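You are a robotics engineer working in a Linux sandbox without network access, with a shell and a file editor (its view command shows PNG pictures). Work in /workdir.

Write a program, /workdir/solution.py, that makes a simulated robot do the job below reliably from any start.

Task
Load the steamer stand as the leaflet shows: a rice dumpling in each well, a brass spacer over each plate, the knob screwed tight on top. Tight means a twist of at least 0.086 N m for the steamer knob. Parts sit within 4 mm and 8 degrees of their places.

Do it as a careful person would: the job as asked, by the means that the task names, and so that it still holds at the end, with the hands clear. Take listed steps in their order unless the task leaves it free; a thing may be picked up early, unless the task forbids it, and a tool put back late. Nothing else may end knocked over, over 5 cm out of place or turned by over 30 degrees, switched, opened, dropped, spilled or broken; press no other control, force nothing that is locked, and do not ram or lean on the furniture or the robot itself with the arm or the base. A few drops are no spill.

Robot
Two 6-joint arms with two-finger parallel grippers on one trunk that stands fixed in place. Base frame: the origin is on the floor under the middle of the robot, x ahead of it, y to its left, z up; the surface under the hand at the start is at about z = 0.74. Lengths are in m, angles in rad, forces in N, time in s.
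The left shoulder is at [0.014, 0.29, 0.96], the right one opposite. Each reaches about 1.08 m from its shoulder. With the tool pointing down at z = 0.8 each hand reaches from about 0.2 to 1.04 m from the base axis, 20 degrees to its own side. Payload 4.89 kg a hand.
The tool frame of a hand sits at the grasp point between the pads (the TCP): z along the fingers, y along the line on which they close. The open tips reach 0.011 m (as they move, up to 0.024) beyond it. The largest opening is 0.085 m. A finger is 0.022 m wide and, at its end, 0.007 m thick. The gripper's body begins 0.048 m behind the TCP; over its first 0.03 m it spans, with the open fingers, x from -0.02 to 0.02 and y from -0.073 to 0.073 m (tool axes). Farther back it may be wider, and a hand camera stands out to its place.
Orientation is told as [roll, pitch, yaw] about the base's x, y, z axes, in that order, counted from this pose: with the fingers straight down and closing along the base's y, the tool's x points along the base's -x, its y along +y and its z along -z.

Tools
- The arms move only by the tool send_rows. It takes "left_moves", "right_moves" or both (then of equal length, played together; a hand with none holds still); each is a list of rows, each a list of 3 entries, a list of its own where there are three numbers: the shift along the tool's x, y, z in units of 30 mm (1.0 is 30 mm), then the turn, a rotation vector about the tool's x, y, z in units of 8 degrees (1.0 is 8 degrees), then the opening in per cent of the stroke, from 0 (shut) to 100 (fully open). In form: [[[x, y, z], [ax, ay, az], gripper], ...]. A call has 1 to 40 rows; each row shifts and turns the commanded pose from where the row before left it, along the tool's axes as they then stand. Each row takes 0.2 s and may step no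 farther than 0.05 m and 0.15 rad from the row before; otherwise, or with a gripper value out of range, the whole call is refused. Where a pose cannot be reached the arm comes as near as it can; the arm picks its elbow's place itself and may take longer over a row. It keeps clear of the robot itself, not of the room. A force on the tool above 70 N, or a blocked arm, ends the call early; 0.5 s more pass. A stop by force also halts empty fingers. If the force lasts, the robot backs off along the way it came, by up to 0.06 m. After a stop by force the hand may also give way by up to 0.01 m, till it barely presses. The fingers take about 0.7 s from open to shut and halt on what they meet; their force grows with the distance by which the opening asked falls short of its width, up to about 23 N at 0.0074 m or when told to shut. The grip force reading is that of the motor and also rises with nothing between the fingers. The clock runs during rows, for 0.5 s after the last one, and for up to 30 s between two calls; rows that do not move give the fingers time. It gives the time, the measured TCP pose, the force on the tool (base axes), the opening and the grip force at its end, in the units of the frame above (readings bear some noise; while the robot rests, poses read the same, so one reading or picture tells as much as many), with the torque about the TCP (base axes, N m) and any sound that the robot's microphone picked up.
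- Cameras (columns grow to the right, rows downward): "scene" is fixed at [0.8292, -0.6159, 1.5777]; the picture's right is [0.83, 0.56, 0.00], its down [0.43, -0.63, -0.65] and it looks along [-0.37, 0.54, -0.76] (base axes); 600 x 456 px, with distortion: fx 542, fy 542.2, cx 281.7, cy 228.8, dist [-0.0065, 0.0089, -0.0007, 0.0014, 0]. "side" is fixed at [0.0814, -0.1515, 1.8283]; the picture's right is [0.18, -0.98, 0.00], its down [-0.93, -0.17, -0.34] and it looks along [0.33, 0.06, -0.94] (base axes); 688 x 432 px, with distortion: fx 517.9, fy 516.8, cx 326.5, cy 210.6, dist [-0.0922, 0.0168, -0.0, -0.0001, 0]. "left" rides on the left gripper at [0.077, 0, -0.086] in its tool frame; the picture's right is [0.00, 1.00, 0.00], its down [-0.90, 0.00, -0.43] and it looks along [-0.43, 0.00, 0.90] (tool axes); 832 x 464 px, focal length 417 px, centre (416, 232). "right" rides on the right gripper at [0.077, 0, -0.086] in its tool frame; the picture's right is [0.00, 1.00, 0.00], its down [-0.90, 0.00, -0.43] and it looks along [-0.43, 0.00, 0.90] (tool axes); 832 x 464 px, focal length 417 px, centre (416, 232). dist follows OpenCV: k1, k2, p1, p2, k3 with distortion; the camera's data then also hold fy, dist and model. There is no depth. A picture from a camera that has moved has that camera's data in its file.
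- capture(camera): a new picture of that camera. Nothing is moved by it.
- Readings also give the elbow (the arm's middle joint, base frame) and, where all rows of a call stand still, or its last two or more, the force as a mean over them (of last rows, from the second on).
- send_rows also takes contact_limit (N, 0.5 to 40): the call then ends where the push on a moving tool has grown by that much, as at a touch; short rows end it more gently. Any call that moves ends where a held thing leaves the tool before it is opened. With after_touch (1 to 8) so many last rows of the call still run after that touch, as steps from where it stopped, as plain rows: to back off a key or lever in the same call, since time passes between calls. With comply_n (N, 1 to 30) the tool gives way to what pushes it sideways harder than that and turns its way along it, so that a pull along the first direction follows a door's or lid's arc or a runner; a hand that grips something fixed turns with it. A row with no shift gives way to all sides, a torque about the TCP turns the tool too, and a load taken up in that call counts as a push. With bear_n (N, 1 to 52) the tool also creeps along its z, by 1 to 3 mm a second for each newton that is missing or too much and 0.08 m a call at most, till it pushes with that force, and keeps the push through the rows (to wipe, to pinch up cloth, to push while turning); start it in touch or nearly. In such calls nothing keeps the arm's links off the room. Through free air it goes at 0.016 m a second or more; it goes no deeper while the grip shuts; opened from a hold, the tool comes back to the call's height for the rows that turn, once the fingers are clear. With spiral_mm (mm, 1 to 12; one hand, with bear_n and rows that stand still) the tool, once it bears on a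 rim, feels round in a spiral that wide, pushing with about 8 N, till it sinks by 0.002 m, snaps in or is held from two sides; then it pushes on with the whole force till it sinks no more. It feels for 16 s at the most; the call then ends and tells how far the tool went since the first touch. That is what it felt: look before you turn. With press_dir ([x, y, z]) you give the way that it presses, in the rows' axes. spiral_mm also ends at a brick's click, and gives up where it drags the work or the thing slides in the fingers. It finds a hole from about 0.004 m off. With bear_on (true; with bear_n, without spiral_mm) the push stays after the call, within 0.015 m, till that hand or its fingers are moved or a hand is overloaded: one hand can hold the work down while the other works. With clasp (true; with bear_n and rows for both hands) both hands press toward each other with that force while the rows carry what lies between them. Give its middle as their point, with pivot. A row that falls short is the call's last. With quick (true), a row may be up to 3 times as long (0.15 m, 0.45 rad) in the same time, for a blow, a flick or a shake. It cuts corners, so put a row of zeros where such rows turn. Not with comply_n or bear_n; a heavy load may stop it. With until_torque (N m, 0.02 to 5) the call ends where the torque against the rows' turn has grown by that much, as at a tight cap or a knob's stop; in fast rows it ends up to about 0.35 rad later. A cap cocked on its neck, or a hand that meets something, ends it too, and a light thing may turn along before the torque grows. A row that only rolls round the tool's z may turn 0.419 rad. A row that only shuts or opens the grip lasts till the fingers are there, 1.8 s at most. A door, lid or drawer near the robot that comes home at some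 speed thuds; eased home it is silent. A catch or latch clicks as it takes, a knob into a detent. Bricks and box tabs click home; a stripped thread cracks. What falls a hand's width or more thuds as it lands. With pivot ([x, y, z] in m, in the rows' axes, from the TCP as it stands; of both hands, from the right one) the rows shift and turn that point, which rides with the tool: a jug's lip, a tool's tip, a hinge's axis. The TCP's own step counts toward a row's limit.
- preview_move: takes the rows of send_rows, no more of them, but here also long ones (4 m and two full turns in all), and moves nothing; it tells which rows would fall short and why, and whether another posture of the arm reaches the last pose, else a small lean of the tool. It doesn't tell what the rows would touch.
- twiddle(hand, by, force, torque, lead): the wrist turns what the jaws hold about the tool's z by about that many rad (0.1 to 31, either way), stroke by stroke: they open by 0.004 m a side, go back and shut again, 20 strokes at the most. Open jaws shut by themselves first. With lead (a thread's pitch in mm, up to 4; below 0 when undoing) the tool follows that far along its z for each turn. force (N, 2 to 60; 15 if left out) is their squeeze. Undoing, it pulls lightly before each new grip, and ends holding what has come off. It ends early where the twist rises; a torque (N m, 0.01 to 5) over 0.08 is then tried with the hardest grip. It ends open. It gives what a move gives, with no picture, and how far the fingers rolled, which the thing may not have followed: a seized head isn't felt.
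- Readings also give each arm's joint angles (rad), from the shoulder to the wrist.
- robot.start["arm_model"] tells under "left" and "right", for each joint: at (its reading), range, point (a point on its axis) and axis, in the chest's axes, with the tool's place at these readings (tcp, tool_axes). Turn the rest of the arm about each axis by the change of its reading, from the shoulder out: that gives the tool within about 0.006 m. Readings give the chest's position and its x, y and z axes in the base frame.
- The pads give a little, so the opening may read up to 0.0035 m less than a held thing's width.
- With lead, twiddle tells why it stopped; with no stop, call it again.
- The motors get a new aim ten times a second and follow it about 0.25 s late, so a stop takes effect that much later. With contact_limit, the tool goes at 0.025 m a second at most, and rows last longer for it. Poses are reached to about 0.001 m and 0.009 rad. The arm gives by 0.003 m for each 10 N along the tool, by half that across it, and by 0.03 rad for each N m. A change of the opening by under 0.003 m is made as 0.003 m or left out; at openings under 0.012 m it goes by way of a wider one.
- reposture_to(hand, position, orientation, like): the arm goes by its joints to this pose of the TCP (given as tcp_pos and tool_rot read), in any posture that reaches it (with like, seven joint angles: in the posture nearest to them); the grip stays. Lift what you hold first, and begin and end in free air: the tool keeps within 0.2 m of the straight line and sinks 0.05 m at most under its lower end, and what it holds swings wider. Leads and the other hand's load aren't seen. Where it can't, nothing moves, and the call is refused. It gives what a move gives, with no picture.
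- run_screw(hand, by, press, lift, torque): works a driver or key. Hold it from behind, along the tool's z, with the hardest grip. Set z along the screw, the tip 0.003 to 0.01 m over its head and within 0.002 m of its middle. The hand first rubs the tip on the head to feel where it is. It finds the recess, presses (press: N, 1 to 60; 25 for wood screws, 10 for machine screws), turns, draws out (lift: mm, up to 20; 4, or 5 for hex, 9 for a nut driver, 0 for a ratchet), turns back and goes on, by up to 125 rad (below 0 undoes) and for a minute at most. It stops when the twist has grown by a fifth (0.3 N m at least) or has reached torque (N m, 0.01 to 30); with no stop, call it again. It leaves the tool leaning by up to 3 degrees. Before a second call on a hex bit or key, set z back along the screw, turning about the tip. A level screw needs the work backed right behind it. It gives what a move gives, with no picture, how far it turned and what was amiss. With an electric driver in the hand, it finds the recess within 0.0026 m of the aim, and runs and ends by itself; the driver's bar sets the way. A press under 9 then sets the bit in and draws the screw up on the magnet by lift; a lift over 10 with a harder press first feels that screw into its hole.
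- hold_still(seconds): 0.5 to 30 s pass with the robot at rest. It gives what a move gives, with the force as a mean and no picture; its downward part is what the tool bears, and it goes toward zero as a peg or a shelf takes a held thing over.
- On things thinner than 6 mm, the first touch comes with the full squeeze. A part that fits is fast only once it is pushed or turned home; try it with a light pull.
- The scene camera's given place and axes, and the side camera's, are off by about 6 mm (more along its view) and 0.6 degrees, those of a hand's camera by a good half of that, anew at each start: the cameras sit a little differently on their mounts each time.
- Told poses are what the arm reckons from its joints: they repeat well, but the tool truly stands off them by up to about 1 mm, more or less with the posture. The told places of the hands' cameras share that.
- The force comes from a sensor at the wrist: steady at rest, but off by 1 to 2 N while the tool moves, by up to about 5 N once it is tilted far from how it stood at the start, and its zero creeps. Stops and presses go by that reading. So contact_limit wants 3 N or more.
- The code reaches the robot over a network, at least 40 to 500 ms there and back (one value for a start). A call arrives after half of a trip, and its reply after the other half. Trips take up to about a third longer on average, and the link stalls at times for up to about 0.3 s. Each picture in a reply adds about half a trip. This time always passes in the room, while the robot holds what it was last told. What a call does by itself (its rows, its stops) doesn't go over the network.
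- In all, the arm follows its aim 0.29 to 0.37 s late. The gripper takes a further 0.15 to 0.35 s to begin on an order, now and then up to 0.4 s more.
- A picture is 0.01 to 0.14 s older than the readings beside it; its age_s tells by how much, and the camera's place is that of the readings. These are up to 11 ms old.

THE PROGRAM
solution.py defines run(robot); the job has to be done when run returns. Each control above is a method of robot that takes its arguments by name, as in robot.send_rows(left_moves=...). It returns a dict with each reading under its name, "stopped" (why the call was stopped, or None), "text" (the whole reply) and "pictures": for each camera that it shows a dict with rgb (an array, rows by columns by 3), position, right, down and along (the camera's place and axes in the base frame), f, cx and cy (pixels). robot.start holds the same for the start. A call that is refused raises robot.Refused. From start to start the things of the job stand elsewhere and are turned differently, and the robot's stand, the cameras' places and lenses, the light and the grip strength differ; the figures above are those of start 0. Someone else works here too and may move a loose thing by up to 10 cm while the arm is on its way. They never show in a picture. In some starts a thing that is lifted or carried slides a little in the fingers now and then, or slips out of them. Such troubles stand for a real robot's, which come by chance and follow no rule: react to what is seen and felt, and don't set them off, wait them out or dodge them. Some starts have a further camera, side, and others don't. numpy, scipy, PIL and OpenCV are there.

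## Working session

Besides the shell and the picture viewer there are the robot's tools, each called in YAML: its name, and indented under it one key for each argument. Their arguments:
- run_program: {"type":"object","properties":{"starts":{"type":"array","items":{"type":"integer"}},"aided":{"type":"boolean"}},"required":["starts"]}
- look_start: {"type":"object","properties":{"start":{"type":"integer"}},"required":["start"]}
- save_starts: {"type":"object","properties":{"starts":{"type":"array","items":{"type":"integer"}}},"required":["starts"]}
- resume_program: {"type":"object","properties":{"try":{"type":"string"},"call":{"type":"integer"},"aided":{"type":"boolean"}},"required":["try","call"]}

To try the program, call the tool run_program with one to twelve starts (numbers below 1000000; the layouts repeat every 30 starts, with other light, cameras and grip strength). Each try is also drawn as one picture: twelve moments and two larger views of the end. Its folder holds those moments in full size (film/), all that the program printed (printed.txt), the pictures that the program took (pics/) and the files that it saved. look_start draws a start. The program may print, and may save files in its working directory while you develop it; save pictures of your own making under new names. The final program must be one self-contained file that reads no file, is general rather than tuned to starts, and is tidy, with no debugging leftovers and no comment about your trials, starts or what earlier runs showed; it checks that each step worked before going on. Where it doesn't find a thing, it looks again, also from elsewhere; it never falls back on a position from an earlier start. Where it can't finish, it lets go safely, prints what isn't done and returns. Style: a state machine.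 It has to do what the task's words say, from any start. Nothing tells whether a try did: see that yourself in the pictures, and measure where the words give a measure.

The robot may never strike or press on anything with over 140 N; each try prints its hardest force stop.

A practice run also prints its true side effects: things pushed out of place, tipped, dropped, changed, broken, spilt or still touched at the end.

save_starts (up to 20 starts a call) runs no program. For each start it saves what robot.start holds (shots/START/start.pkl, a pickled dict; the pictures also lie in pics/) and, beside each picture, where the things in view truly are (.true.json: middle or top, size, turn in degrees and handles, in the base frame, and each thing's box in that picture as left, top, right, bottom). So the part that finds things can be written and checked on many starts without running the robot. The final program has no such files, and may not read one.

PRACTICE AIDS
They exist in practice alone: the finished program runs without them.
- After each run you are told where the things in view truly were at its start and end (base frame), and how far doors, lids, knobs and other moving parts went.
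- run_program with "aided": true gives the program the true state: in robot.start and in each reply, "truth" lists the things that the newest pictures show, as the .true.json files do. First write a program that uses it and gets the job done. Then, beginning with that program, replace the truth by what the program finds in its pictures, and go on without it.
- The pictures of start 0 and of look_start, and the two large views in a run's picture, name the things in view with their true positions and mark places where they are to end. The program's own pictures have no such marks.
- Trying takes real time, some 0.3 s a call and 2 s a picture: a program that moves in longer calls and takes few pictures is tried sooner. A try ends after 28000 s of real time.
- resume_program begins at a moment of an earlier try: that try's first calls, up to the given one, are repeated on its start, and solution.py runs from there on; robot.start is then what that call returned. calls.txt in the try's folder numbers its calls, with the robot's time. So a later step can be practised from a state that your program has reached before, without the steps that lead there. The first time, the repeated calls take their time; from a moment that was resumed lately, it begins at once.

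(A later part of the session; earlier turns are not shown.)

```bash
cd /workdir; cat src/f_job.py
```

```text
# ---------------------------------------------------------------- the job

TWIST = 0.16          # N m, a safe way above the 0.086 that counts as tight
THREAD = 37.5         # rad that the knob turns from the rod's end to its seat
FIRST_WELL = 90       # bearing of a well of the lowest plate; each further plate is turned by 60 degrees
KNOB_DRAG = 1.5       # degrees by which the knob takes the top plate along as it comes tight
TRIES_PER_PART = 12
FARTHEST = 0.83       # the right hand serves all wells of a stand that is no farther from its shoulder
FAINT = 0.72          # a loose part whose outline matches less well than this is looked at twice


@dataclass
class Grip:
    """How a kind of part is held. Those that go on the rod are held aslant, which keeps the hand off the rod."""
    side: str
    tilt: float
    back: float       # the TCP stands this far behind the part's axis
    rises: tuple      # and at one of these heights over its foot, the best first
    open_to: float
    shut_to: float
    let_go: float
    width: float      # its width between the pads


GRIPS = {
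    "plate": Grip("left", 37, 0.005, (0.039,), 0.042, 0.0, 0.036, 0.024),
    "dumpling": Grip("right", 0, 0.0, (0.0295, 0.0325), 0.0475, 0.035, 0.044, 0.037),
    "spacer": Grip("right", 35, 0.005, (0.028, 0.031), 0.036, 0.0, 0.034, 0.022),
    "knob": Grip("right", 0, 0.0, (0.037, 0.040), 0.046, 0.0, 0.044, 0.032),
}
LOW_DUMPLING_GRIP = replace(GRIPS["dumpling"], tilt=13, back=0.0045)
STEPS = [(shape, tier) for tier in range(3) for shape in (PLATE, DUMPLING, SPACER)] + [(KNOB, 2)]


def cheapest(options):
    """The options whose first entry, the cost, is finite; the cheapest first."""
    return sorted([option for option in options if option[0] < math.inf], key=lambda option: option[0])


class Loader:
    """The state machine. Each state is a method that returns the next state.

    find_stand leads to a round for each part: find_part -> plan -> pick -> carry -> aim, and from there
        for a plate or a spacer: thread -> check_rod -> advance
        for a dumpling: set_dumpling -> check_wells -> advance
        for the knob: start_knob -> spin_knob -> tighten -> check_rod -> advance -> finish
    A part that may have fallen over goes through inspect and reposition first. Any Trouble leads to recover.
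    """

    def __init__(self, robot):
        self.robot = robot
        self.hands = {side: Hand(robot, side) for side in ("left", "right")}
        self.scene = Scene(self.hands)
        self.step = 0
        self.tries = 0
        self.choices = []       # sightings of the parts that may be taken next
        self.misses = []        # places where a pick came to nothing
        self.lost = False       # a part has left the fingers, and may lie on the stack
        self.part = None        # the sighting of the part that is being fetched
        self.grasp = None       # the hand's pose for taking it
        self.home = None        # where it stood
        self.held = None        # its pose in the tool's axes, while it is held
        self.well = None        # the well that it is meant for
        self.seat_yaw = None    # its turn in its place, counted from the top plate's
        self.release = None     # the hand's pose for setting it down on the tray or the board instead
        self.fumbles = 0        # tries that have gone wrong with the present hold
        self.drift = 0.0        # how far the top plate's wells are out of line with those below
        self.twist = 0.0        # the twist that was measured at the knob

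    def run(self):
        state = self.find_stand
        try:
            while state:
                try:
                    state = state()
                except (Trouble, self.robot.Refused) as trouble:
                    self.count_try(trouble)
                    state = self.recover
        except Defeat as defeat:
            self.give_up(defeat)

    def count_try(self, reason):
        print(f"{self.label}: {reason}")
        self.tries += 1
        if self.tries > TRIES_PER_PART:
            raise Defeat("too many tries")

    def miss_part(self, reason):
        """The part is not where it was put, so it may have fallen anywhere. Returns the state that seeks it."""
        self.count_try(reason)
        self.lost = True
        self.scene.distrust(self.part)
        return self.find_part

    # ------------------------------------------------------------ what the present step is about

    @property
    def shape(self):
        return STEPS[self.step][0]

    @property
    def tier(self):
        return STEPS[self.step][1]

    @property
    def label(self):
        return "knob" if self.shape is KNOB else f"{self.shape.name} of tier {self.tier + 1}"

    @property
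    def grip(self):
        return LOW_DUMPLING_GRIP if (self.shape, self.tier) == (DUMPLING, 0) else GRIPS[self.shape.name]

    @property
    def hand(self):
        return self.hands[self.grip.side]

    def seat(self, yaw=None, well=None):
        """The pose in which the part belongs."""
        top, top_foot = self.scene.top, self.scene.top_foot
        rot = about_z(top.yaw + (self.seat_yaw if yaw is None else yaw))
        if self.shape is DUMPLING:
            return Pose(top.place(WELLS[self.well if well is None else well]), rot)
        foot = {"plate": TIER_FEET[self.tier], "spacer": top_foot + PLATE.height, "knob": KNOB_SEAT}[self.shape.name]
        return Pose(top.pos + UP * (foot - top_foot), rot)

    def stagger(self):
        """The turn of the next plate, counted from the top of the stack."""
        if not self.scene.plates:
            return FIRST_WELL - self.scene.top.yaw
        return 60 - self.drift / 2 + (KNOB_DRAG if self.tier == 2 else 0)

    def too_far(self):
        return apart(self.scene.top.pos, self.hands["right"].base) > FARTHEST

    def misses_at(self, part):
        return sum(apart(part.pose.pos, place) < 0.008 for place in self.misses)

    def first_confirmed(self, doubtful):
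        """A list of the first of these sightings that a second look bears out."""
        for part in sorted(doubtful, key=lambda s: 0.2 * self.misses_at(s) - s.match - self.scene.trusts(s)):
            if self.scene.confirm(self.hand, part):
                return [part]
            self.misses.append(part.pose.pos)
        return []

    # ------------------------------------------------------------ planning

    def obstacles_near(self, point, but=None):
        obstacles = self.scene.obstacles(but)
        return obstacles[np.linalg.norm((obstacles - point)[:, :2], axis=1) < 0.25]

    def awkwardness(self, pose, opening, obstacles, least_gap=-math.inf):
        """The cost of coming straight down to this pose: little room for the hand, or a twisted wrist."""
        hand = self.hand
        if not hand.suits(pose):
            return math.inf
        gap = min(clearance(pose.shifted(UP * h), opening, self.grip.width, obstacles) for h in (0, 0.025, 0.06, 0.11))
        if gap < least_gap:
            return math.inf
        return ((max(0.0, 0.006 - gap) / 0.003) ** 2 + (0.03 - hand.leeway(pose)) / 0.02
                + max(0.0, 0.02 - hand.elbow_room(pose)) / 0.02 + (hand.twist(pose) / 110) ** 2)

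    def off_floor(self, pose):
        """The pose, raised as far as it takes to keep the finger tips off what is under them."""
        pads = [pad for opening in (self.grip.open_to, self.grip.width - 0.008) for pad in finger_parts(opening)[:2]]
        rise = max(self.scene.floor_at(corner) + 0.0015 - corner[2] for corner in pose.place(np.vstack(pads)))
        return pose.shifted(UP * max(0.0, rise))

    def grasp_pose(self, part, yaw, rise):
        """The hand's pose for taking a part that stands in the given pose."""
        lean = swing(UP, part.rot[:, 2]) if self.shape is PLATE and part.lean > 3 else np.eye(3)
        grasp = Pose(part.pos + lean @ (UP * rise - self.grip.back * heading(yaw)), lean @ tool(yaw, self.grip.tilt))
        return self.off_floor(grasp) if self.scene.on_stack(part.pos) else grasp

    def hold(self, grasp, part):
        """The part's pose in the tool's axes; a round part counts as facing the way of the hand."""
        return grasp.inverse() @ (part if self.shape is PLATE else Pose(part.pos, about_z(yaw_of(grasp))))

    def berths(self, part, held):
        """The ways of setting the held part in its place, as (cost, well, yaw), the best first."""
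        if self.shape is PLATE:
            ways = [(None, self.stagger() + 120 * k) for k in range(3)]
        elif self.shape is DUMPLING:
            wells = [well for well in range(3) if self.scene.dumplings.get(well, part) is part]
            ways = [(well, 120 * well + side + aside) for well in wells
                    for side in ((180, 0) if self.tier else (180,)) for aside in (-20, -10, 0, 10, 20)]
        else:
            ways = [(None, yaw) for yaw in range(0, 360, 10)]
        obstacles = self.obstacles_near(self.scene.top.pos, part)
        return cheapest((self.awkwardness(self.seat(yaw, well) @ held.inverse(), self.grip.let_go, obstacles), well, yaw)
                        for well, yaw in ways)

    def choose_berth(self, part, held, way_there, most):
        """Takes the best way of setting the part down that the arm can reach; tells whether there is one."""
        for _, well, yaw in self.berths(part, held)[:most]:
            seated = self.seat(yaw, well) @ held.inverse()
            if self.hand.reaches(way_there + self.hovers(held, yaw, well) + [raised(seated), seated]):
                self.well, self.seat_yaw = well, yaw
                return True
        return False

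    def over_seat(self, foot, held, yaw=None, well=None):
        """The hand's pose with the part's foot at this height right over its place."""
        seat = self.seat(yaw, well)
        return Pose(at_height(seat.pos, foot), seat.rot) @ held.inverse()

    def hovers(self, held, yaw=None, well=None):
        """The poses from which the stack is measured with the part in the hand, seen past that part."""
        over, top = self.over_seat(ROD_TOP + 0.026, held, yaw, well), self.scene.top.pos
        if self.grip.tilt < 20:
            return [over]
        camera = over.place(CAMERA.pos)
        back = 0.8 * (camera[2] - top[2] - 0.01) - apart(camera, top) + (0.02 if self.shape is SPACER else 0)
        last = over.shifted(unit(at_height(camera - top, 0)) * back)
        aside = about_z(-30 if self.hand.twist(last) > 0 else 30)
        return [Pose(top + aside @ (last.pos - top), aside @ last.rot), last]

    def way_out(self, grasp, part):
        """The way up toward the stand. It keeps low till it is over the tray, which would catch a falling part."""
        foot, top = part.pose.pos, self.scene.top.pos
        if self.scene.on_stack(foot):
            return [raised(grasp)]
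        inward = np.zeros(3) if self.shape is PLATE else self.scene.well_inside_tray(foot) - foot
        obstacles, width = self.obstacles_near(foot, part), self.grip.width + 0.004

        def free(shift):
            near = obstacles[np.linalg.norm((obstacles - foot - shift)[:, :2], axis=1) < self.shape.radius + 0.008]
            return (np.all(near[:, 2] < foot[2] + shift[2] - 0.005)
                    and clearance(grasp.shifted(shift), width, width, obstacles) > 0.005)

        lift = next((h for h in (0.02, 0.032) if all(free(UP * h + k / 8 * inward) for k in range(9))), 0.047)
        clear = grasp.shifted(inward + UP * 0.047)
        toward = at_height(top - clear.pos, 0)
        high = clear.shifted(unit(toward) * max(0.0, np.linalg.norm(toward) - 0.21))
        return [grasp.shifted(UP * lift), grasp.shifted(UP * lift + inward), clear, raised(high)]

    def rightings(self):
        """The ways of turning the fallen part toward upright, as (cost, grasp, release), the best first."""
        tumble, part = TUMBLES[self.shape.name], self.part.pose
        spot = self.scene.free_spot(self.part)
        here, there = self.obstacles_near(part.pos, self.part), self.obstacles_near(spot, self.part)
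        options = []
        fallen, tilts = part.lean > 20, range(-50, 41, 10)
        for yaw in bearing(part.rot[:, 2]) + np.arange(0, 360, 90 if fallen else 10):
            for tilt in tilts:
                rot = tool(yaw, tilt)
                lowest = self.off_floor(Pose(tumble.middle(part) - 0.017 * rot[:, 2], rot))
                shifts = [UP * up + heading(yaw) * ahead for up in (0, 0.002, 0.004) for ahead in (0, -0.004, 0.004)]
                costs = [self.awkwardness(lowest.shifted(shift), self.grip.open_to, here) + np.abs(shift).sum() / 0.002
                         for shift in shifts]
                cost, grasp = min(costs), lowest.shifted(shifts[np.argmin(costs)])
                held = grasp.inverse() @ part
                for last_tilt in tilts if fallen else [tilt]:
                    rest = tumble.rest(spot + 0.001 * UP, tool(yaw, last_tilt) @ held.rot)
                    release = self.off_floor(rest @ held.inverse())
                    total = cost + self.awkwardness(release, self.grip.open_to, there) + rest.lean / 12
                    options.append((total + (tilt ** 2 + last_tilt ** 2) / 3000, grasp, release))
        return cheapest(options)

    # ------------------------------------------------------------ the part in the fingers

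    def holds(self):
        """Whether the part is in the fingers. A dumpling is held so lightly that one reading may not tell."""
        hand = self.hand
        if self.held is None or hand.width < self.grip.width - 0.008:
            return False
        if self.shape is not DUMPLING:
            return hand.squeeze > 0.5 and hand.width < self.grip.width + 0.001
        return (hand.squeeze > 0.25 or any(hand.at_rest().squeeze > 0.25 for _ in range(6))
                or self.fit_held(hand.look()).match > 0.7)

    def feel_held(self):
        if not self.holds():
            raise Trouble("the fingers do not hold the part")

    def fit_held(self, view):
        """The sighting of the held part, which may have slid along the pads or swung between them."""
        line = np.arange(-12, 13) * 0.0007
        shifts = np.dstack(np.meshgrid(line, 0.0, line)).reshape(-1, 3)
        shifts = np.vstack([shifts + (0, side, 0) for side in (-0.0007, 0, 0.0007)]) @ self.hand.pose.rot.T
        yaws = range(-21, 22, 3) if self.shape is PLATE else self.shape.yaws
        pads, sightings = Pose(np.array([0, 0, 0.018])), []
        for swung in (0, -1.5, 1.5, -3, 3, -5, 5, -8, 8, -12, 12) if self.shape is not DUMPLING else (0,):
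            guess = self.hand.pose @ Pose(pads.pos, about_y(swung)) @ pads.inverse() @ self.held
            tries = [Pose(guess.pos, guess.rot @ about_z(yaw)) for yaw in yaws]
            sightings.append(best_fit(self.shape, view, tries, shifts, doubt(0.002, 0.002, 3)))
            if sightings[-1].match > (0.55 if self.shape is PLATE else 0.7):
                break
        return max(sightings, key=lambda s: s.match + 0.01 * s.spots)
< truncated lines 290-431 >
...append(plate.pose.pos)
        self.scene.calibrate(self.hand, PLATE, plate.pose)
        self.misses.pop()
        return self.find_part

    def draw_stand(self):
        """Lifts the stand a little by its rod and sets it down nearer, where the right hand reaches all its wells."""
        self.count_try("the stand is first brought nearer")
        hand, scene = self.hands["left"], self.scene
        scene.view_stack(hand)
        over_rod = at_height(scene.top.pos, ROD_TOP + 0.014)
        grasp = Pose(over_rod, tool(hand.neutral(Pose(over_rod, tool(0)))))
        if not hand.reaches(hand.route(grasp)):
            raise Defeat("the stand is out of reach")
        hand.travel(grasp.shifted(UP * 0.025), 0.025)
        try:
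            if not hand.descend(grasp, 3.5):
                hand.grip(0.0)
                hand.move(hand.pose.shifted(UP * 0.005), stride=0.002)
                hand.feel(hand.pose.shifted((-0.044, 0, 0)), 5)
                hand.feel(Pose(at_height(hand.pose.pos, over_rod[2]), hand.pose.rot), 5, 0.002)
        finally:
            hand.grip(0.025)
            hand.lift()
        scene.top = Pose(at_height(hand.pose.pos, scene.top_foot), scene.top.rot)
        view = scene.view_stack(hand)
        if scene.plates:
            scene.read_wells(view)
        return self.find_part if self.held is None else self.follow_stand

    def inspect(self):
        """Finds out how a part lies that may have fallen over."""
        scene, tumble = self.scene, TUMBLES[self.shape.name]
        part = self.part = max(self.choices, key=lambda s: s.match - 0.2 * self.misses_at(s))
        self.misses.append(part.pose.pos)
        views = scene.low_views(self.hand, part)
        if len(views) < 2:
            raise Trouble("the part cannot be seen from the side")
        pose, match = attitude(tumble, views, at_height(middle_of(part), scene.floor_at(middle_of(part))))
        if match < 0.45:
            raise Trouble("the part is not where it was")
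        self.misses.pop()
        in_well = any(apart(pose.pos, well) < 0.003 for well in scene.top.place(WELLS))
        if self.shape is DUMPLING and pose.lean < 5 and in_well:
            return self.check_wells
        if pose.lean > 20 or scene.on_stack(pose.pos):
            part.pose = pose
            return self.reposition
        part.pose = Pose(at_height(middle_of(part), scene.floor_at(pose.pos)))
        part.shape, self.choices = self.shape, [part]
        scene.upright.append(part.pose.pos)
        return self.plan

    def reposition(self):
        """Sets a part that has fallen, or stands awkwardly, on the tray, as nearly upright as the hand can turn it."""
        hand = self.hand
        self.count_try("it is first set on a free spot of the tray")
        self.misses.append(self.part.pose.pos)
        for _, grasp, release in self.rightings()[:30]:
            if hand.reaches(hand.route(grasp) + [raised(grasp), raised(release), release]):
                hand.travel(grasp.shifted(UP * 0.045), self.grip.open_to)
                self.take(grasp, self.part.pose)
                self.misses.pop()
                self.release = release
                self.put_back()
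                return self.find_part
        raise Trouble("no grasp is within reach")

    def plan(self):
        """Chooses the part, the grasp and the way of setting it down, all within the arm's reach."""
        hand, options = self.hand, []
        for part in self.choices:
            obstacles = self.obstacles_near(part.pose.pos, part)
            for yaw in range(-180, 180, 10):
                for rank, rise in enumerate(self.grip.rises):
                    grasp = self.grasp_pose(part.pose, yaw, rise)
                    cost = self.awkwardness(grasp, self.grip.open_to, obstacles, least_gap=-0.0005)
                    if cost < math.inf and self.shape is PLATE:
                        cost += min([way[0] for way in self.berths(part, self.hold(grasp, part.pose))], default=math.inf)
                    options.append((cost + 0.6 * rank + 4 * (1 - part.match) + 2 * self.misses_at(part), part, grasp))
        for _, part, grasp in cheapest(options)[:24]:
            way = hand.route(grasp) + self.way_out(grasp, part)
            if hand.reaches(way) and self.choose_berth(part, self.hold(grasp, part.pose), way, 3):
                self.part, self.grasp = part, grasp
                return self.pick
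        self.part = min(self.choices, key=self.misses_at)
        if self.shape is not PLATE:
            return self.reposition
        self.misses.append(self.part.pose.pos)
        raise Trouble("no grasp is within reach")

    def pick(self):
        hand, first = self.hand, self.part
        self.misses.append(first.pose.pos)
        hand.travel(self.grasp.shifted(UP * 0.045), self.grip.open_to)
        if self.shape is PLATE:
            close = search(PLATE, hand.look(), first.pose, doubt(0.003, 0.002, 3), 0.008, (-3, 0, 3))
        else:
            close = search(self.shape, hand.look(), first.pose, doubt(0.003, 0.0002), 0.008)
        if not convinces(close):
            raise Trouble("the part is not where it was")
        if apart(close.pose.pos, first.pose.pos) > 0.004:
            self.count_try("the grasp is planned anew")
            first.pose, self.choices = close.pose, [first]
            self.misses.pop()
            return self.plan
        part = fuse([first, close], first.pose, doubt(0.01, 0.003, 3))[0] if self.shape is PLATE else close.pose
        self.take(self.grasp.shifted(part.pos - first.pose.pos), part)
        self.misses.pop()
        return self.carry

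    def carry(self):
        *low, high = self.way_out(self.hand.pose, self.part)
        self.hand.move(*low, stride=0.015)
        self.feel_held()
        self.hand.move(high, self.hovers(self.held)[0], stride=0.03)
        return self.aim

    def aim(self):
        """Measures the held part and the stack from just above the rod."""
        hand, scene = self.hand, self.scene
        views = [self.look_with_held(hover) for hover in self.hovers(self.held)]
        sightings = [scene.sight_top(hand, view) for view in views]
        if not sightings[-1] or sightings[-1].shown < 0.2:
            hover = self.clearer_hover(views[-1]) or hand.pose
            sightings.append(scene.sight_top(hand, self.look_with_held(hover)))
        if not sightings[-1]:
            return self.follow_stand
        scene.note_top(hand, [s for s in sightings if s])
        return {"dumpling": self.set_dumpling, "knob": self.start_knob}.get(self.shape.name, self.thread)

    def follow_stand(self):
        """The stand is not where it was: the free hand finds it again."""
        self.count_try("the stand is not where it was")
        scene = self.scene
        scout = scene.other(self.hand)
        view = scene.seek_stack(scout, scene.top.pos)
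        if scene.plates:
            scene.read_wells(view)
        if scout.side == "left" and self.too_far():
            return self.draw_stand
        scout.park()
        if not self.choose_berth(self.part, self.held, [], 36):
            raise Defeat("the stand is out of reach")
        return self.aim

    def thread(self):
        """Slides a plate or a spacer down the rod."""
        hand, seat = self.hand, self.seat().pos[2]
        self.come_over_rod()
        if hand.feel(self.over_seat(max(ROD_TOP - 0.012, seat + 0.005), self.held), 4, 0.004):
            self.feel_for_rod()
            if self.foot() > ROD_TOP - 0.006:
                raise Trouble("the hole did not find the rod")
        for force in (5, 7, 9):
            if not hand.feel(hand.pose.shifted(UP * (seat - 0.006 - self.foot())), force):
                raise Trouble("the part is not on the rod")
            if self.foot() < seat + 0.003:
                back = hand.pose.shifted(-0.07 * hand.pose.rot[:, 2])
                free = hand.suits(back) and hand.reaches([back, raised(back)])
                self.let_go((back if free else raised(hand.pose)).pos - hand.pose.pos)
                return self.check_rod
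        raise Trouble("the part does not go down to its place")

    def set_dumpling(self):
        hand = self.hand
        hand.move(self.over_seat(self.seat().pos[2] + 0.04, self.held), stride=0.03)
        self.feel_held()
        sighting = self.scene.sight_top(hand, self.past_held(hand.look(hide_fingers=False)))
        if not sighting:
            raise Trouble("the plate is not seen under the dumpling")
        self.scene.note_top(hand, [sighting])
        goal = self.off_floor(self.seat() @ self.held.inverse())
        if hand.descend(goal, 3, 0.004) and hand.pose.pos[2] > goal.pos[2] + 0.006:
            raise Trouble("the dumpling met something over its well")
        self.let_go(0.04 * UP)
        return self.check_wells

    def start_knob(self):
        """Sets the knob on the rod's end. It has to sit straight in the fingers, which turn about their own axis."""
        if math.hypot(*self.held.pos[:2]) > 0.003 or self.held.lean < 176:
            self.count_try("it sits askew in the fingers")
            self.put_back()
            return self.find_part
        self.come_over_rod()
        if not self.hand.feel(self.over_seat(ROD_TOP - 0.008, self.held), 4, 0.003):
            raise Trouble("the knob missed the rod")
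        if self.foot() > ROD_TOP - 0.001:
            self.feel_for_rod()
        return self.spin_knob

    def spin_knob(self):
        """Spins the knob down its thread. A knob that binds on the way is not forced."""
        self.held, self.lost, self.twist, rolled = None, True, 0.0, 0.0
        for _ in range(8):
            angle, resists = self.hand.twiddle(10, torque=0.09)
            rolled += angle
            if rolled > THREAD + (-8 if resists else 10):
                return self.tighten
        raise Trouble("it binds before it is down")

    def tighten(self):
        """Turns the knob on by degrees till the twist is measured. The hand's push keeps the stand from turning."""
        hand = self.hand
        zero = np.mean([hand.at_rest().torque for _ in range(3)])
        hand.grip(0.0)
        if hand.width < self.grip.width - 0.008:
            raise Trouble("it is not on the rod")
        hand.send([[[0, 0, 0], [0, 0, 0], 0]] * 5, bear_n=12, bear_on=True)
        for _ in range(40):
            hand.send([[[0, 0, 0], [0, 0, 0.15], 0]] * 2, bear_n=12, bear_on=True)
            if hand.torque - zero > TWIST:
                self.twist = hand.torque - zero
                break
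        self.let_go(0.04 * UP)
        return self.check_rod

    def unscrew(self):
        """Takes a knob that has not come tight off the rod, to start it anew."""
        hand, knob = self.hand, self.choices[0].pose
        grasp = self.grasp_pose(knob, hand.neutral(Pose(knob.pos, tool(0))), self.grip.rises[0])
        hand.travel(grasp.shifted(UP * 0.028), self.grip.open_to)
        if hand.descend(grasp, 3.5):
            raise Trouble("the fingers met something on the way down")
        for _ in range(6):
            hand.twiddle(-10, torque=0.3)
            if hand.opening == 0:
                self.held, self.fumbles = self.hold(grasp, knob), 0
                hand.move(raised(hand.pose), stride=0.005)
                return self.aim
        raise Trouble("it does not come off")

    def check_wells(self):
        """Looks whether one more well is filled, and whether each dumpling lies in the middle of its well."""
        scene, filled = self.scene, len(self.scene.dumplings)
        scene.read_wells(scene.view_stack(self.hand))
        self.choices = scene.badly_seated()
        if self.choices:
            self.count_try("it is off the middle of its well")
            return self.plan
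        if len(scene.dumplings) == 3:
            return self.advance
        if len(scene.dumplings) <= filled:
            return self.miss_part("it is not seen in its well")
        self.tries, self.misses, self.lost = 0, [], False
        return self.find_part

    def check_rod(self):
        """Looks whether the plate, spacer or knob is in its place on the rod."""
        hand, scene = self.hand, self.scene
        sighting = self.sight_seated(hand.look()) or self.sight_seated(self.side_view())
        if not sighting:
            return self.miss_part("it is not seen in its place")
        self.choices = [replace(sighting, shape=self.shape)]
        if self.shape is KNOB and self.twist < TWIST:
            self.count_try("it is not tight")
            return self.unscrew
        if self.shape is PLATE:
            drift = wrap(sighting.pose.yaw - scene.top.yaw - self.stagger(), 120)
            if abs(drift) > (3 if scene.plates else 15):
                self.count_try("its wells are out of line")
                return self.plan
            self.drift = drift if scene.plates else 0.0
            scene.plates, scene.dumplings = self.tier + 1, {}
            scene.note_top(hand, [sighting])
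        return self.advance

    def advance(self):
        print(f"{self.label}: done")
        self.tries, self.misses, self.lost = 0, [], False
        if self.shape is KNOB:
            return self.finish
        self.step += 1
        return self.find_part

    def recover(self):
        """Backs off. A part that is still held is tried again or put back; else the hand looks how things stand."""
        hand = self.hand
        if self.holds():
            hand.lift()
            self.fumbles += 1
            if self.release is None and self.fumbles < 3:
                return self.aim
            self.put_back()
            return self.find_part
        if self.held is not None:
            self.lost, self.held, self.release = True, None, None
            self.scene.distrust(self.part)
        if hand.opening < self.grip.open_to:
            hand.grip(self.grip.open_to)
        hand.lift()
        if self.scene.leaflet is None:
            return self.find_stand
        return self.check_rod if self.lost and self.shape is not DUMPLING else self.find_part

    def finish(self):
        for hand in self.hands.values():
            hand.park()
        print(f"The steamer stand is loaded; the knob was tightened with {self.twist:.2f} N m.")

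    def give_up(self, reason):
        """Puts back what is held, takes the hands away and tells what is left undone."""
        actions = [self.hand.lift] + ([self.put_back] if self.holds() else [])
        for action in actions + [hand.park for hand in self.hands.values()]:
            try:
                action()
            except (Trouble, self.robot.Refused) as trouble:
                print(f"While clearing away: {trouble}")
        undone = ["the knob" if shape is KNOB else f"the {shape.name}{'s' * (shape is DUMPLING)} of tier {tier + 1}"
                  for shape, tier in STEPS[self.step:]]
        print(f"Stopped because {reason}. Not done: {', '.join(undone)}.")


def run(robot):
    Loader(robot).run()
```

```bash
cd /workdir; grep -n "dumpling of tier 3" runs/035_start21/log.txt | head -3; awk '/dumpling of tier 3/{f=1} f' runs/035_start21/log.txt | grep -v " still " | cut -c1-190 | grep -v "detect" | tail -n 175
```

```text
659:find_part [dumpling of tier 3] t=657.6 call=413 cpu=78
666:plan [dumpling of tier 3] t=665.1 call=417 cpu=81
668:pick [dumpling of tier 3] t=665.1 call=419 cpu=82
    #460 look right yaw=76
      fit plate m=0.83 sh=0.69 sp=11 p=[375.3  54.3 844. ] lean=0.2 err=[ 1.2 -0.7  0. ] tilt=0 dyaw=-0.3 OK
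      top [375.3  54.3 844. ] yaw=-144.3 err=[ 1.2 -0.7  0. ] tilt=0 dyaw=-0.3
    #461 t=734.6 r [369.8  96.8 879.9] w=36.0 g=1.2 Fz=1.3 contact_limit=3 
    #462 t=736.2 r [369.8  96.7 879.8] w=43.6 g=0.1 Fz=1.0 
    #463 t=737.7 r [369.9  96.5 919.6] w=43.9 g=0.0 Fz=0.1 
check_wells [dumpling of tier 3] t=737.7 call=463 cpu=86
    #465 t=739.9 r [378.1  69.4 977.1] w=85.3 g=0.0 Fz=0.2 
    #466 look right yaw=76
      fit plate m=0.89 sh=1.00 sp=18 p=[375.6  54.7 844.4] lean=0.3 err=[ 1.5 -0.3  0.4] tilt=0 dyaw=-0.3 OK
      top [375.6  54.7 844.3] yaw=-144.3 err=[ 1.6 -0.3  0.3] tilt=0 dyaw=-0.3
      fit dumpling m=1.00 sh=1.00 sp=0 p=[340.8  29.7 847.1] lean=0.0 err=[ 0.8 -0.3  0.6] tilt=0 OK
      fit dumpling m=0.30 sh=1.00 sp=0 p=[413.3  45.4 846.9] lean=0.0 err=[  3.3 -34.6  46.4] tilt=0 no
      fit dumpling m=0.94 sh=1.00 sp=0 p=[371.3  97.  846.7] lean=0.0 err=[ 1.3 -0.   0.2] tilt=0 OK
      wells {0: array([-0.3, -0.2,  0.4]), 2: array([-0.1, -0. , -0. ])} last 2 76
find_part [dumpling of tier 3] t=739.9 call=466 cpu=86
    #468 t=743.5 r [ 392.9 -175.3 1051.1] w=85.3 g=0.1 Fz=-0.2 
    #469 look right yaw=-0
      fallen dumpling 0.86@0.352,-0.172
confirm [dumpling of tier 3] t=743.5 call=469 cpu=102
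    #471 t=761.9 r [ 345.9 -177.4  961.6] w=85.3 g=0.1 Fz=0.6 
    #472 look right yaw=50
      fit dumpling m=0.95 sh=1.00 sp=0 p=[ 352.2 -171.   743.8] lean=0.0 err=[ 3.2 -0.  -0.7] tilt=42 OK
inspect [dumpling of tier 3] t=761.9 call=472 cpu=102
    #477 t=767.2 r [ 292.2 -155.3  828.3] w=85.3 g=0.0 Fz=2.0 
    #478 look right yaw=-15
    #480 t=773.1 r [ 350.5 -230.9  829. ] w=85.3 g=0.0 Fz=0.9 
    #481 look right yaw=-270
    #483 t=777.8 r [ 404.6 -202.3  827.4] w=85.3 g=0.0 Fz=-0.1 
    #484 look right yaw=-210
      attitude m=0.86 lean=44 az=170 at [ 352.3 -171.8  760.3] err=[ 0.2 -0.3  1.5] tilt=42
reposition [dumpling of tier 3] t=777.8 call=484 cpu=104
    #486 t=787.9 r [ 346.5 -170.7  821.3] w=47.2 g=0.0 Fz=1.5 
    #487 t=789.0 r [ 345.6 -171.3  804.1] w=47.2 g=0.1 Fz=1.7 
    #488 t=791.1 r [ 346.5 -170.7  775.9] w=47.2 g=0.1 Fz=1.6 contact_limit=3.5 
    #489 t=792.6 r [ 346.5 -170.7  775.8] w=35.6 g=0.9 Fz=1.5 
    #495 t=802.9 r [ 477.4 -212.6  789.2] w=35.6 g=0.9 Fz=-0.5 
    #496 t=804.9 r [ 477.5 -212.8  775. ] w=35.6 g=0.6 Fz=0.0 contact_limit=3 
    #497 t=806.4 r [ 477.3 -212.8  774.9] w=44.6 g=0.1 Fz=0.3 
    #498 t=807.9 r [ 477.4 -212.7  825.2] w=44.6 g=0.0 Fz=-0.7 
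find_part [dumpling of tier 3] t=807.9 call=498 cpu=105
    #500 t=810.7 r [ 393.6 -176.1 1050.1] w=85.0 g=0.1 Fz=0.0 
    #501 look right yaw=-0
      fallen dumpling 0.77@0.470,-0.212
confirm [dumpling of tier 3] t=810.7 call=501 cpu=121
    #503 t=829.7 r [ 466.9 -218.4  960.3] w=85.0 g=0.0 Fz=0.0 
    #504 look right yaw=50
      fit dumpling m=1.00 sh=1.00 sp=0 p=[ 472.8 -211.8  744.3] lean=0.0 err=[ 1.8 -0.8  0.8] tilt=0 OK
inspect [dumpling of tier 3] t=829.7 call=504 cpu=121
    #509 t=837.0 r [ 471.7 -149.9  828.9] w=85.0 g=0.1 Fz=1.4 
    #510 look right yaw=-90
    #512 t=842.4 r [ 410.6 -210.8  829.8] w=85.0 g=0.0 Fz=2.3 
    #513 look right yaw=-0
    #515 t=847.1 r [ 440.8 -264.1  829.1] w=85.0 g=0.1 Fz=1.3 
    #516 look right yaw=60
      attitude m=0.92 lean=2 az=-163 at [ 472.1 -212.3  758.8] err=[ 0.9 -1.4  2.3] tilt=0
plan [dumpling of tier 3] t=847.1 call=516 cpu=124
      grasp p=[ 472.8 -211.8  773.5] yaw=10 twist=0 well=1 seat_yaw=-4 gap=30.0
pick [dumpling of tier 3] t=847.1 call=518 cpu=124
    #519 t=854.8 r [ 471.9 -212.2  818.1] w=47.5 g=0.1 Fz=0.6 
    #520 look right yaw=10
      fit dumpling m=1.00 sh=1.00 sp=0 p=[ 473.  -212.1  744.2] lean=0.0 err=[ 2.  -1.1  0.7] tilt=0 OK
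    #521 t=856.4 r [ 471.5 -211.4  802.1] w=47.5 g=0.1 Fz=0.7 
    #522 t=858.5 r [ 472.  -212.2  774.2] w=47.5 g=0.0 Fz=0.7 contact_limit=3.5 
    #523 t=860.5 r [ 471.9 -212.1  774.4] w=38.9 g=1.5 Fz=0.9 {'stopped': 'stopped in row 1 (right hand): the held thing left the tool'}
    #524 t=861.7 r [ 472.  -212.1  774.4] w=35.6 g=1.1 Fz=0.3 
carry [dumpling of tier 3] t=869.1 call=530 cpu=124
    #531 t=871.1 r [ 471.9 -212.4  821.1] w=35.6 g=0.4 Fz=-0.5 
    #532 t=874.6 r [413.8  37.6 956.1] w=35.6 g=0.8 Fz=-0.2 
aim [dumpling of tier 3] t=874.6 call=532 cpu=124
    #533 look right yaw=-4
      fit plate m=0.83 sh=0.74 sp=13 p=[375.6  54.2 844.3] lean=0.4 err=[ 1.5 -0.7  0.3] tilt=0 dyaw=-0.3 OK
      top [375.6  54.2 844.2] yaw=-144.3 err=[ 1.5 -0.8  0.2] tilt=0 dyaw=-0.3
set_dumpling [dumpling of tier 3] t=874.6 call=533 cpu=124
    #534 t=876.5 r [414.   37.6 916.5] w=35.6 g=1.0 Fz=0.5 
    #535 look right yaw=-4
      fit plate m=0.79 sh=0.69 sp=12 p=[375.1  54.3 844.4] lean=0.6 err=[ 0.9 -0.7  0.4] tilt=0 dyaw=-0.4 OK
      top [375.1  54.3 844.3] yaw=-144.4 err=[ 1.  -0.7  0.3] tilt=0 dyaw=-0.4
    #536 t=880.0 r [413.3  37.3 880.3] w=35.6 g=0.3 Fz=0.2 contact_limit=3 
    #537 t=881.5 r [413.4  37.2 880.2] w=44.3 g=0.0 Fz=0.5 
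    #538 t=883.1 r [413.2  37.5 920.5] w=44.3 g=0.0 Fz=-0.1 
check_wells [dumpling of tier 3] t=883.1 call=538 cpu=125
    #540 t=885.2 r [390.   53.7 976.5] w=85.3 g=0.0 Fz=-0.6 
    #541 look right yaw=-4
      fit plate m=0.86 sh=1.00 sp=18 p=[375.4  54.2 844.5] lean=0.3 err=[ 1.3 -0.8  0.5] tilt=0 dyaw=-0.3 OK
      top [375.4  54.2 844.4] yaw=-144.3 err=[ 1.4 -0.8  0.4] tilt=0 dyaw=-0.3
      fit dumpling m=0.89 sh=1.00 sp=0 p=[340.6  29.  846.9] lean=0.0 err=[ 0.6 -1.   0.4] tilt=0 OK
      fit dumpling m=0.80 sh=1.00 sp=0 p=[414.3  36.1 847. ] lean=0.0 err=[ 1.3 -0.9  0.5] tilt=0 OK
      fit dumpling m=0.94 sh=1.00 sp=0 p=[371.2  96.2 846.9] lean=0.0 err=[ 1.2 -0.8  0.4] tilt=0 OK
      wells {0: array([-0.3, -0.3,  0.1]), 1: array([ 0.1, -0.6,  0.1]), 2: array([ 0.1, -0.3,  0.1])} last 1 -4
find_part [spacer of tier 3] t=885.2 call=541 cpu=125
    #543 t=888.4 r [ 393.9 -174.6 1050.6] w=85.3 g=0.0 Fz=-0.8 
    #544 look right yaw=-0
plan [spacer of tier 3] t=888.4 call=544 cpu=127
      grasp p=[ 284.4 -194.5  771.8] yaw=-210 twist=146 well=None seat_yaw=46 gap=6.2
pick [spacer of tier 3] t=888.4 call=546 cpu=127
    #547 t=897.2 r [ 282.7 -194.9  817.8] w=36.0 g=0.1 Fz=-0.6 
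    #548 look right yaw=-210
      fit spacer m=1.00 sh=1.00 sp=0 p=[ 279.3 -192.   743.6] lean=0.1 err=[ 0.3  0.  -0.4] tilt=0 OK
    #549 t=898.7 r [ 283.3 -194.8  799.3] w=36.0 g=0.1 Fz=-0.3 
    #550 t=900.8 r [ 283.6 -193.9  771.4] w=36.0 g=0.2 Fz=0.2 contact_limit=3.5 
    #551 t=902.5 r [ 283.6 -193.8  771.3] w=21.6 g=21.0 Fz=0.3 
carry [spacer of tier 3] t=902.5 call=551 cpu=127
    #552 t=904.7 r [ 304.6 -193.9  818.2] w=21.6 g=20.3 Fz=-1.8 
    #553 t=911.6 r [367.6  52.1 953.1] w=21.6 g=20.9 Fz=1.1 
aim [spacer of tier 3] t=911.6 call=553 cpu=127
    #554 look right yaw=16
      fit spacer m=0.82 sh=1.00 sp=0 p=[374.   53.  926.3] lean=0.9 err=[ 2.1 -1.   0.3] tilt=0 OK
      held [11.5 -0.3 25.4] moved [ 0.1 -0.3  0.2] [-0.3  1.2  0. ] err=[ 2.2 -1.   0.2] tilt=0
    #555 t=914.1 r [368.5  49.8 952.8] w=21.6 g=20.9 Fz=0.9 
    #556 look right yaw=46
      fit spacer m=0.88 sh=1.00 sp=0 p=[373.2  53.  925.8] lean=1.8 err=[1.5 0.1 0.8] tilt=0 OK
      held [11.6 -0.1 25.4] moved [-0.3  0.1 -0. ] [ 0.3  0.8 -0. ] err=[1.7 0.3 0.6] tilt=0
      fit plate m=0.69 sh=0.77 sp=13 p=[375.5  54.3 844.5] lean=0.3 err=[ 1.5 -0.6  0.5] tilt=0 dyaw=-0.2 OK
      fit plate m=0.69 sh=0.77 sp=13 p=[375.4  54.3 844.5] lean=0.2 err=[ 1.5 -0.7  0.5] tilt=0 dyaw=-0.2 OK
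      top [375.5  54.3 844.5] yaw=-144.2 err=[ 1.5 -0.7  0.5] tilt=0 dyaw=-0.2
thread [spacer of tier 3] t=914.1 call=556 cpu=127
    #557 t=915.8 r [369.5  49.9 939.5] w=21.6 g=21.1 Fz=1.3 
    #558 t=917.1 r [370.5  51.2 931.1] w=21.6 g=20.6 Fz=1.1 
    #559 t=919.1 r [369.9  50.9 914.9] w=21.6 g=20.8 Fz=2.5 contact_limit=4 
    #560 t=921.0 r [369.8  51.  899.3] w=21.6 g=20.7 Fz=2.7 contact_limit=5 {'stopped': "stopped in row 5 (right hand): TOUCH; the commanded pose now lies on the row's line, as far along as 
    #562 t=922.7 r [368.9  50.6 899.3] w=33.5 g=0.0 Fz=1.7 
    #563 t=924.4 r [339.3  21.  955.4] w=33.5 g=0.1 Fz=0.9 
check_rod [spacer of tier 3] t=924.4 call=563 cpu=127
    #564 look right yaw=46
      fit plate m=0.57 sh=1.00 sp=14 p=[375.2  54.2 844.7] lean=0.4 err=[ 1.3 -0.8  0.7] tilt=0 dyaw=-0.1 OK
      top [375.3  54.2 844.5] yaw=-144.1 err=[ 1.3 -0.8  0.5] tilt=0 dyaw=-0.1
      fit spacer m=0.80 sh=1.00 sp=0 p=[375.   55.  871.7] lean=0.0 err=[ 1.   0.  -0.3] tilt=0 OK
find_part [knob] t=924.4 call=564 cpu=128
    #566 t=928.2 r [ 393.3 -175.  1052. ] w=85.3 g=0.1 Fz=-0.7 
    #567 look right yaw=0
plan [knob] t=928.2 call=567 cpu=130
      grasp p=[ 314.7 -260.6  781.3] yaw=10 twist=4 well=None seat_yaw=46 gap=7.5
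pick [knob] t=928.2 call=569 cpu=130
    #570 t=933.7 r [ 313.  -261.4  827.2] w=46.4 g=0.0 Fz=0.8 
    #571 look right yaw=10
      fit knob m=0.74 sh=1.00 sp=0 p=[ 315.  -260.6  744.7] lean=0.2  OK
    #572 t=935.4 r [ 314.3 -260.   809.5] w=46.4 g=0.1 Fz=0.6 
    #573 t=937.6 r [ 314.2 -260.1  781.8] w=46.4 g=0.0 Fz=0.4 contact_limit=3.5 
    #574 t=940.0 r [ 314.1 -260.1  782. ] w=29.9 g=20.4 Fz=0.4 
carry [knob] t=940.0 call=574 cpu=130
    #575 t=941.9 r [ 313.8 -245.9  828.6] w=29.9 g=21.1 Fz=-0.6 
    #576 t=945.7 r [374.3  55.2 961.5] w=29.9 g=20.3 Fz=0.0 
aim [knob] t=945.7 call=576 cpu=130
    #577 look right yaw=46
      fit knob m=0.76 sh=1.00 sp=0 p=[374.4  53.6 924.8] lean=1.0  OK
      held [ 1.2 -0.5 37.1] moved [-0.1 -0.8  0. ] [-0.6  0.3  0. ] 
      fit plate m=0.83 sh=0.78 sp=12 p=[375.1  54.  844.4] lean=0.3 err=[ 1.1 -0.9  0.4] tilt=0 dyaw=-0.1 OK
      top [375.1  54.1 844.3] yaw=-144.1 err=[ 1.1 -0.9  0.3] tilt=0 dyaw=-0.1
start_knob [knob] t=945.7 call=577 cpu=130
    #578 t=947.4 r [374.6  54.9 950. ] w=29.9 g=21.6 Fz=0.3 
    #579 t=948.7 r [374.7  55.1 941.7] w=29.9 g=20.7 Fz=0.4 
    #580 t=950.5 r [374.2  54.9 933.9] w=29.9 g=20.9 Fz=1.1 contact_limit=4 {'stopped': "stopped in row 5 (right hand): TOUCH; the commanded pose now lies on the row's line, as far along as 
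spin_knob [knob] t=950.5 call=580 cpu=130
    #581 t=992.6 r [374.   54.2 933.4] w=44.6 g=0.0 Fz=0.3 hand=right by=10 force=15 torque=0.09 lead=1.0 {'fingers rolled': 10.001, 'strokes': 5}
    #582 t=1036.8 r [374.3  54.4 932.5] w=43.6 g=0.1 Fz=0.2 hand=right by=10 force=15 torque=0.09 lead=1.0 {'fingers rolled': 10.001, 'strokes': 5}
    #583 t=1080.8 r [374.7  54.4 931.4] w=43.6 g=0.1 Fz=0.1 hand=right by=10 force=15 torque=0.09 lead=1.0 {'fingers rolled': 10.001, 'strokes': 5}
    #584 t=1130.5 r [374.9  54.9 931. ] w=43.6 g=0.1 Fz=0.4 hand=right by=10 force=15 torque=0.09 lead=1.0 {'stopped': 'the twist at the wrist rose to the torque asked for', 'fingers rolled'
tighten [knob] t=1130.5 call=584 cpu=131
    #588 t=1136.4 r [374.9  54.9 931. ] w=28.8 g=20.8 Fz=0.6 
    #589 t=1138.3 r [375.   54.9 931. ] w=28.8 g=21.1 Fz=12.2 T=0.0 bear_n=12 bear_on=True 
    #590 t=1139.6 r [374.5  55.2 930.9] w=28.8 g=20.8 Fz=12.6 T=0.12 bear_n=12 bear_on=True 
    #591 t=1141.0 r [374.5  55.2 930.9] w=28.8 g=20.2 Fz=11.7 T=0.14 bear_n=12 bear_on=True 
    #592 t=1142.3 r [374.6  55.3 930.8] w=28.8 g=21.1 Fz=11.8 T=0.15 bear_n=12 bear_on=True 
    #593 t=1143.6 r [374.6  55.4 930.8] w=28.8 g=20.5 Fz=11.8 T=0.16 bear_n=12 bear_on=True 
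    #594 t=1145.1 r [374.7  55.3 925.8] w=43.6 g=0.0 Fz=0.5 
    #595 t=1146.6 r [374.1  54.9 965.5] w=43.6 g=0.0 Fz=-0.2 
check_rod [knob] t=1146.6 call=595 cpu=131
    #596 look right yaw=12
      fit plate m=0.67 sh=0.94 sp=17 p=[374.9  54.7 844.2] lean=0.1 err=[ 0.9 -0.4  0.2] tilt=0 dyaw=-0.5 OK
      top [374.9  54.7 844.1] yaw=-144.5 err=[ 0.9 -0.3  0.1] tilt=0 dyaw=-0.5
      fit knob m=0.75 sh=1.00 sp=0 p=[374.5  54.8 892. ] lean=0.1  OK
finish [knob] t=1146.6 call=596 cpu=131
    #597 t=1151.2 r [ 450.8 -560.3 1078. ] w=43.6 g=0.1 Fz=0.2 
JUDGE plates [(0.766, 0, 0), (0.812, 0, 0), (0.858, 2, 0)] dumplings [(np.float64(0.8), 0), (np.float64(2.5), 3), (np.float64(0.9), 2), (np.float64(0.3), 0), (np.float64(0.9), 0), (np.float6
```

```bash
cd /workdir; sed -n 285,435p src/f_job.py
```

```text
            tries = [Pose(guess.pos, guess.rot @ about_z(yaw)) for yaw in yaws]
            sightings.append(best_fit(self.shape, view, tries, shifts, doubt(0.002, 0.002, 3)))
            if sightings[-1].match > (0.55 if self.shape is PLATE else 0.7):
                break
        return max(sightings, key=lambda s: s.match + 0.01 * s.spots)

    def sight_held(self, view):
        """Measures how the part sits in the fingers, where it may have slid or swung."""
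        hand, shape = self.hand, self.shape
        guess, sighting = hand.pose @ self.held, self.fit_held(view)
        if sighting.match < 0.35 and sighting.spots < 6:
            raise Trouble("the part is not seen in the fingers")
        turned = Pose(guess.pos, guess.rot @ about_z(wrap(sighting.pose.yaw - guess.yaw)))
        slid = sighting.pose.step_from(turned)
        part = fuse([sighting], turned, np.hypot(doubt(0.0008, 0.002, 3), slid))[0]
        if shape is not PLATE:
            part = Pose(part.pos, swing(guess.rot[:, 2], part.rot[:, 2]) @ guess.rot)
        self.held = hand.pose.inverse() @ part

    def past_held(self, view):
        """The part of the view that is hidden by neither the fingers nor what they hold."""
        skin = (self.hand.pose @ self.held).place(SKINS[self.shape.name])
        return self.hand.without_fingers(view).without([skin], 8)

    def look_with_held(self, hover):
        """Measures the held part from hover, and returns the view past it."""
        hand = self.hand
        if np.abs(hover.step_from(hand.pose)).max() > 0.012:
            hand.move(hover, stride=0.03)
        self.feel_held()
        view = hand.look(hide_fingers=False)
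        if self.shape is not DUMPLING:
            self.sight_held(view)
        return self.past_held(view)

    def clearer_hover(self, view):
        """A pose level with the present one from which more of the stack shows past the held part, or None."""
        hand, shifts = self.hand, level_grid(0.12, 0.01)
        points, _, _ = view.edges_of(self.scene.top_shape, self.scene.top)
        shown = view.sees(view.project(points - shifts[:, None])).mean(1)
        merits = np.minimum(shown, 0.35) - 0.8 * np.linalg.norm(shifts, axis=1)
        hovers = (hand.pose.shifted(shift) for shift in shifts[np.argsort(-merits)[:30]])
        return next((hover for hover in hovers if hand.suits(hover) and hand.reaches([hover])), None)

    def take(self, grasp, part):
        """Goes down to grasp from just above it and shuts the fingers on the part, which has the given pose."""
        hand = self.hand
        hand.move(grasp.shifted(UP * 0.028))
        if hand.descend(grasp, 3.5):
            self.scene.distrust(self.part)
            raise Trouble("the fingers met something on the way down")
        (hand.pinch if self.shape is DUMPLING else hand.grip)(self.grip.shut_to)
        self.held = self.hold(hand.pose, part)
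        self.held.pos[1], self.fumbles, self.home = 0.0, 0, hand.pose @ self.held
        self.feel_held()
        self.scene.dumplings = {well: s for well, s in self.scene.dumplings.items() if s is not self.part}

    def let_go(self, retreat):
        self.held = self.release = None
        self.hand.grip(max(self.grip.let_go, self.hand.width + 0.004))
        self.hand.move(self.hand.pose.shifted(retreat), stride=0.02)

    def put_back(self):
        """Sets the held part down: a plate where it came from, any other on a free spot of the tray."""
        hand, release = self.hand, self.release or self.home @ self.held.inverse()
        if self.shape is not PLATE and not self.release:
            moved = release.shifted(self.scene.free_spot(self.part) - self.home.pos)
            release = moved if hand.suits(moved) and hand.reaches(hand.route(moved)) else release
        self.scene.distrust(self.part)
        hand.travel(release.shifted(UP * 0.015))
        hand.descend(release, 3, 0.003)
        self.let_go(0.05 * UP)

    def foot(self):
        return (self.hand.pose @ self.held).pos[2]

    def come_over_rod(self):
        self.hand.move(self.over_seat(ROD_TOP + 0.014, self.held), stride=0.02)
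        self.hand.move(self.over_seat(ROD_TOP + 0.005, self.held), stride=0.005)

    def feel_for_rod(self):
        down = (-UP @ self.hand.pose.rot).tolist()
        self.hand.send([[[0, 0, 0], [0, 0, 0], self.hand.percent]] * 2, bear_n=4, spiral_mm=4, press_dir=down)

    def sight_seated(self, view):
        """The plate, spacer or knob on the rod in its place, or None. A knob counts anywhere on its thread."""
        scene = self.scene
        if self.shape is PLATE:
            seat = self.seat(self.stagger())
            sighting = search(PLATES_ON_ROD[self.tier], view, seat, doubt(0.004, 0.002, 1), 0.008, range(-60, 60, 3))
            return sighting if convinces(sighting) and abs(sighting.pose.pos[2] - seat.pos[2]) < 0.004 else None
        below = scene.sight_top(self.hand, view)
        if not below:
            return None
        scene.note_top(self.hand, [below])
        seat = self.seat(0)
        sighting = best_fit(self.shape, view, [Pose(seat.pos, about_z(yaw)) for yaw in self.shape.yaws],
                            np.outer(np.arange(-3, 11) * 0.001, UP), doubt(0.0005, 0.003))
        low = abs(sighting.pose.pos[2] - seat.pos[2]) < (0.013 if self.shape is KNOB else 0.004)
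        return sighting if convinces(sighting) and low and apart(sighting.pose.pos, seat.pos) < 0.003 else None

    def side_view(self):
        hand = self.hand
        return hand.watch(self.seat(0).pos, 0.26, 15, hand.neutral(Pose(self.scene.top.pos, tool(0)))) or hand.look()

    # ------------------------------------------------------------ the states

    def find_stand(self):
        scene = self.scene
        scene.seek_stack(self.hands["left"], np.array([0.52, 0.15, TABLE]))
        scene.survey_leaflet(self.hands["left"])
        scene.area = {side: scene.top.pos + (-0.02, 0.27 * hand.sign, 0) for side, hand in self.hands.items()}
        return self.find_part

    def find_part(self):
        hand, scene, name = self.hand, self.scene, self.shape.name
        if self.hands["left"].calibrated and self.too_far():
            return self.draw_stand
        if scene.plates and not hand.calibrated:
            scene.view_stack(hand)
            scene.calibrate(hand, scene.top_shape, scene.top)
        if self.lost and self.shape is not PLATE:
            self.choices = scene.strays(hand, name)
            if self.choices:
                return self.inspect
        self.lost = False
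        points = scene.lookouts(hand, scene.area[hand.side])
        for count, point in enumerate(2 * points):
            if count == len(points):    # the second time round, any part may have fallen over
                scene.upright = []
            scene.survey(hand, point, name)
            found = [s for s in scene.things if s.shape.name == name and self.misses_at(s) < 3]
            self.choices = ([s for s in found if s.shape is PLATE or s.match > FAINT and scene.trusts(s)]
                            or self.first_confirmed(found))
            if self.choices and not hand.calibrated:
                return self.calibrate_on_board
            if any(scene.trusts(s) for s in self.choices):
                self.choices = [s for s in self.choices if scene.trusts(s)]
                return self.plan
            if self.choices:
                return self.inspect
        raise Defeat(f"no {name} is to be seen")

    def calibrate_on_board(self):
        plate = min(self.choices, key=lambda s: apart(s.pose.pos, (0.6, 0.3)) + self.misses_at(s))
        self.scene.area[self.hand.side] = np.mean([s.pose.pos for s in self.choices], 0)
        self.misses.append(plate.pose.pos)
        self.scene.calibrate(self.hand, PLATE, plate.pose)
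        self.misses.pop()
        return self.find_part
```

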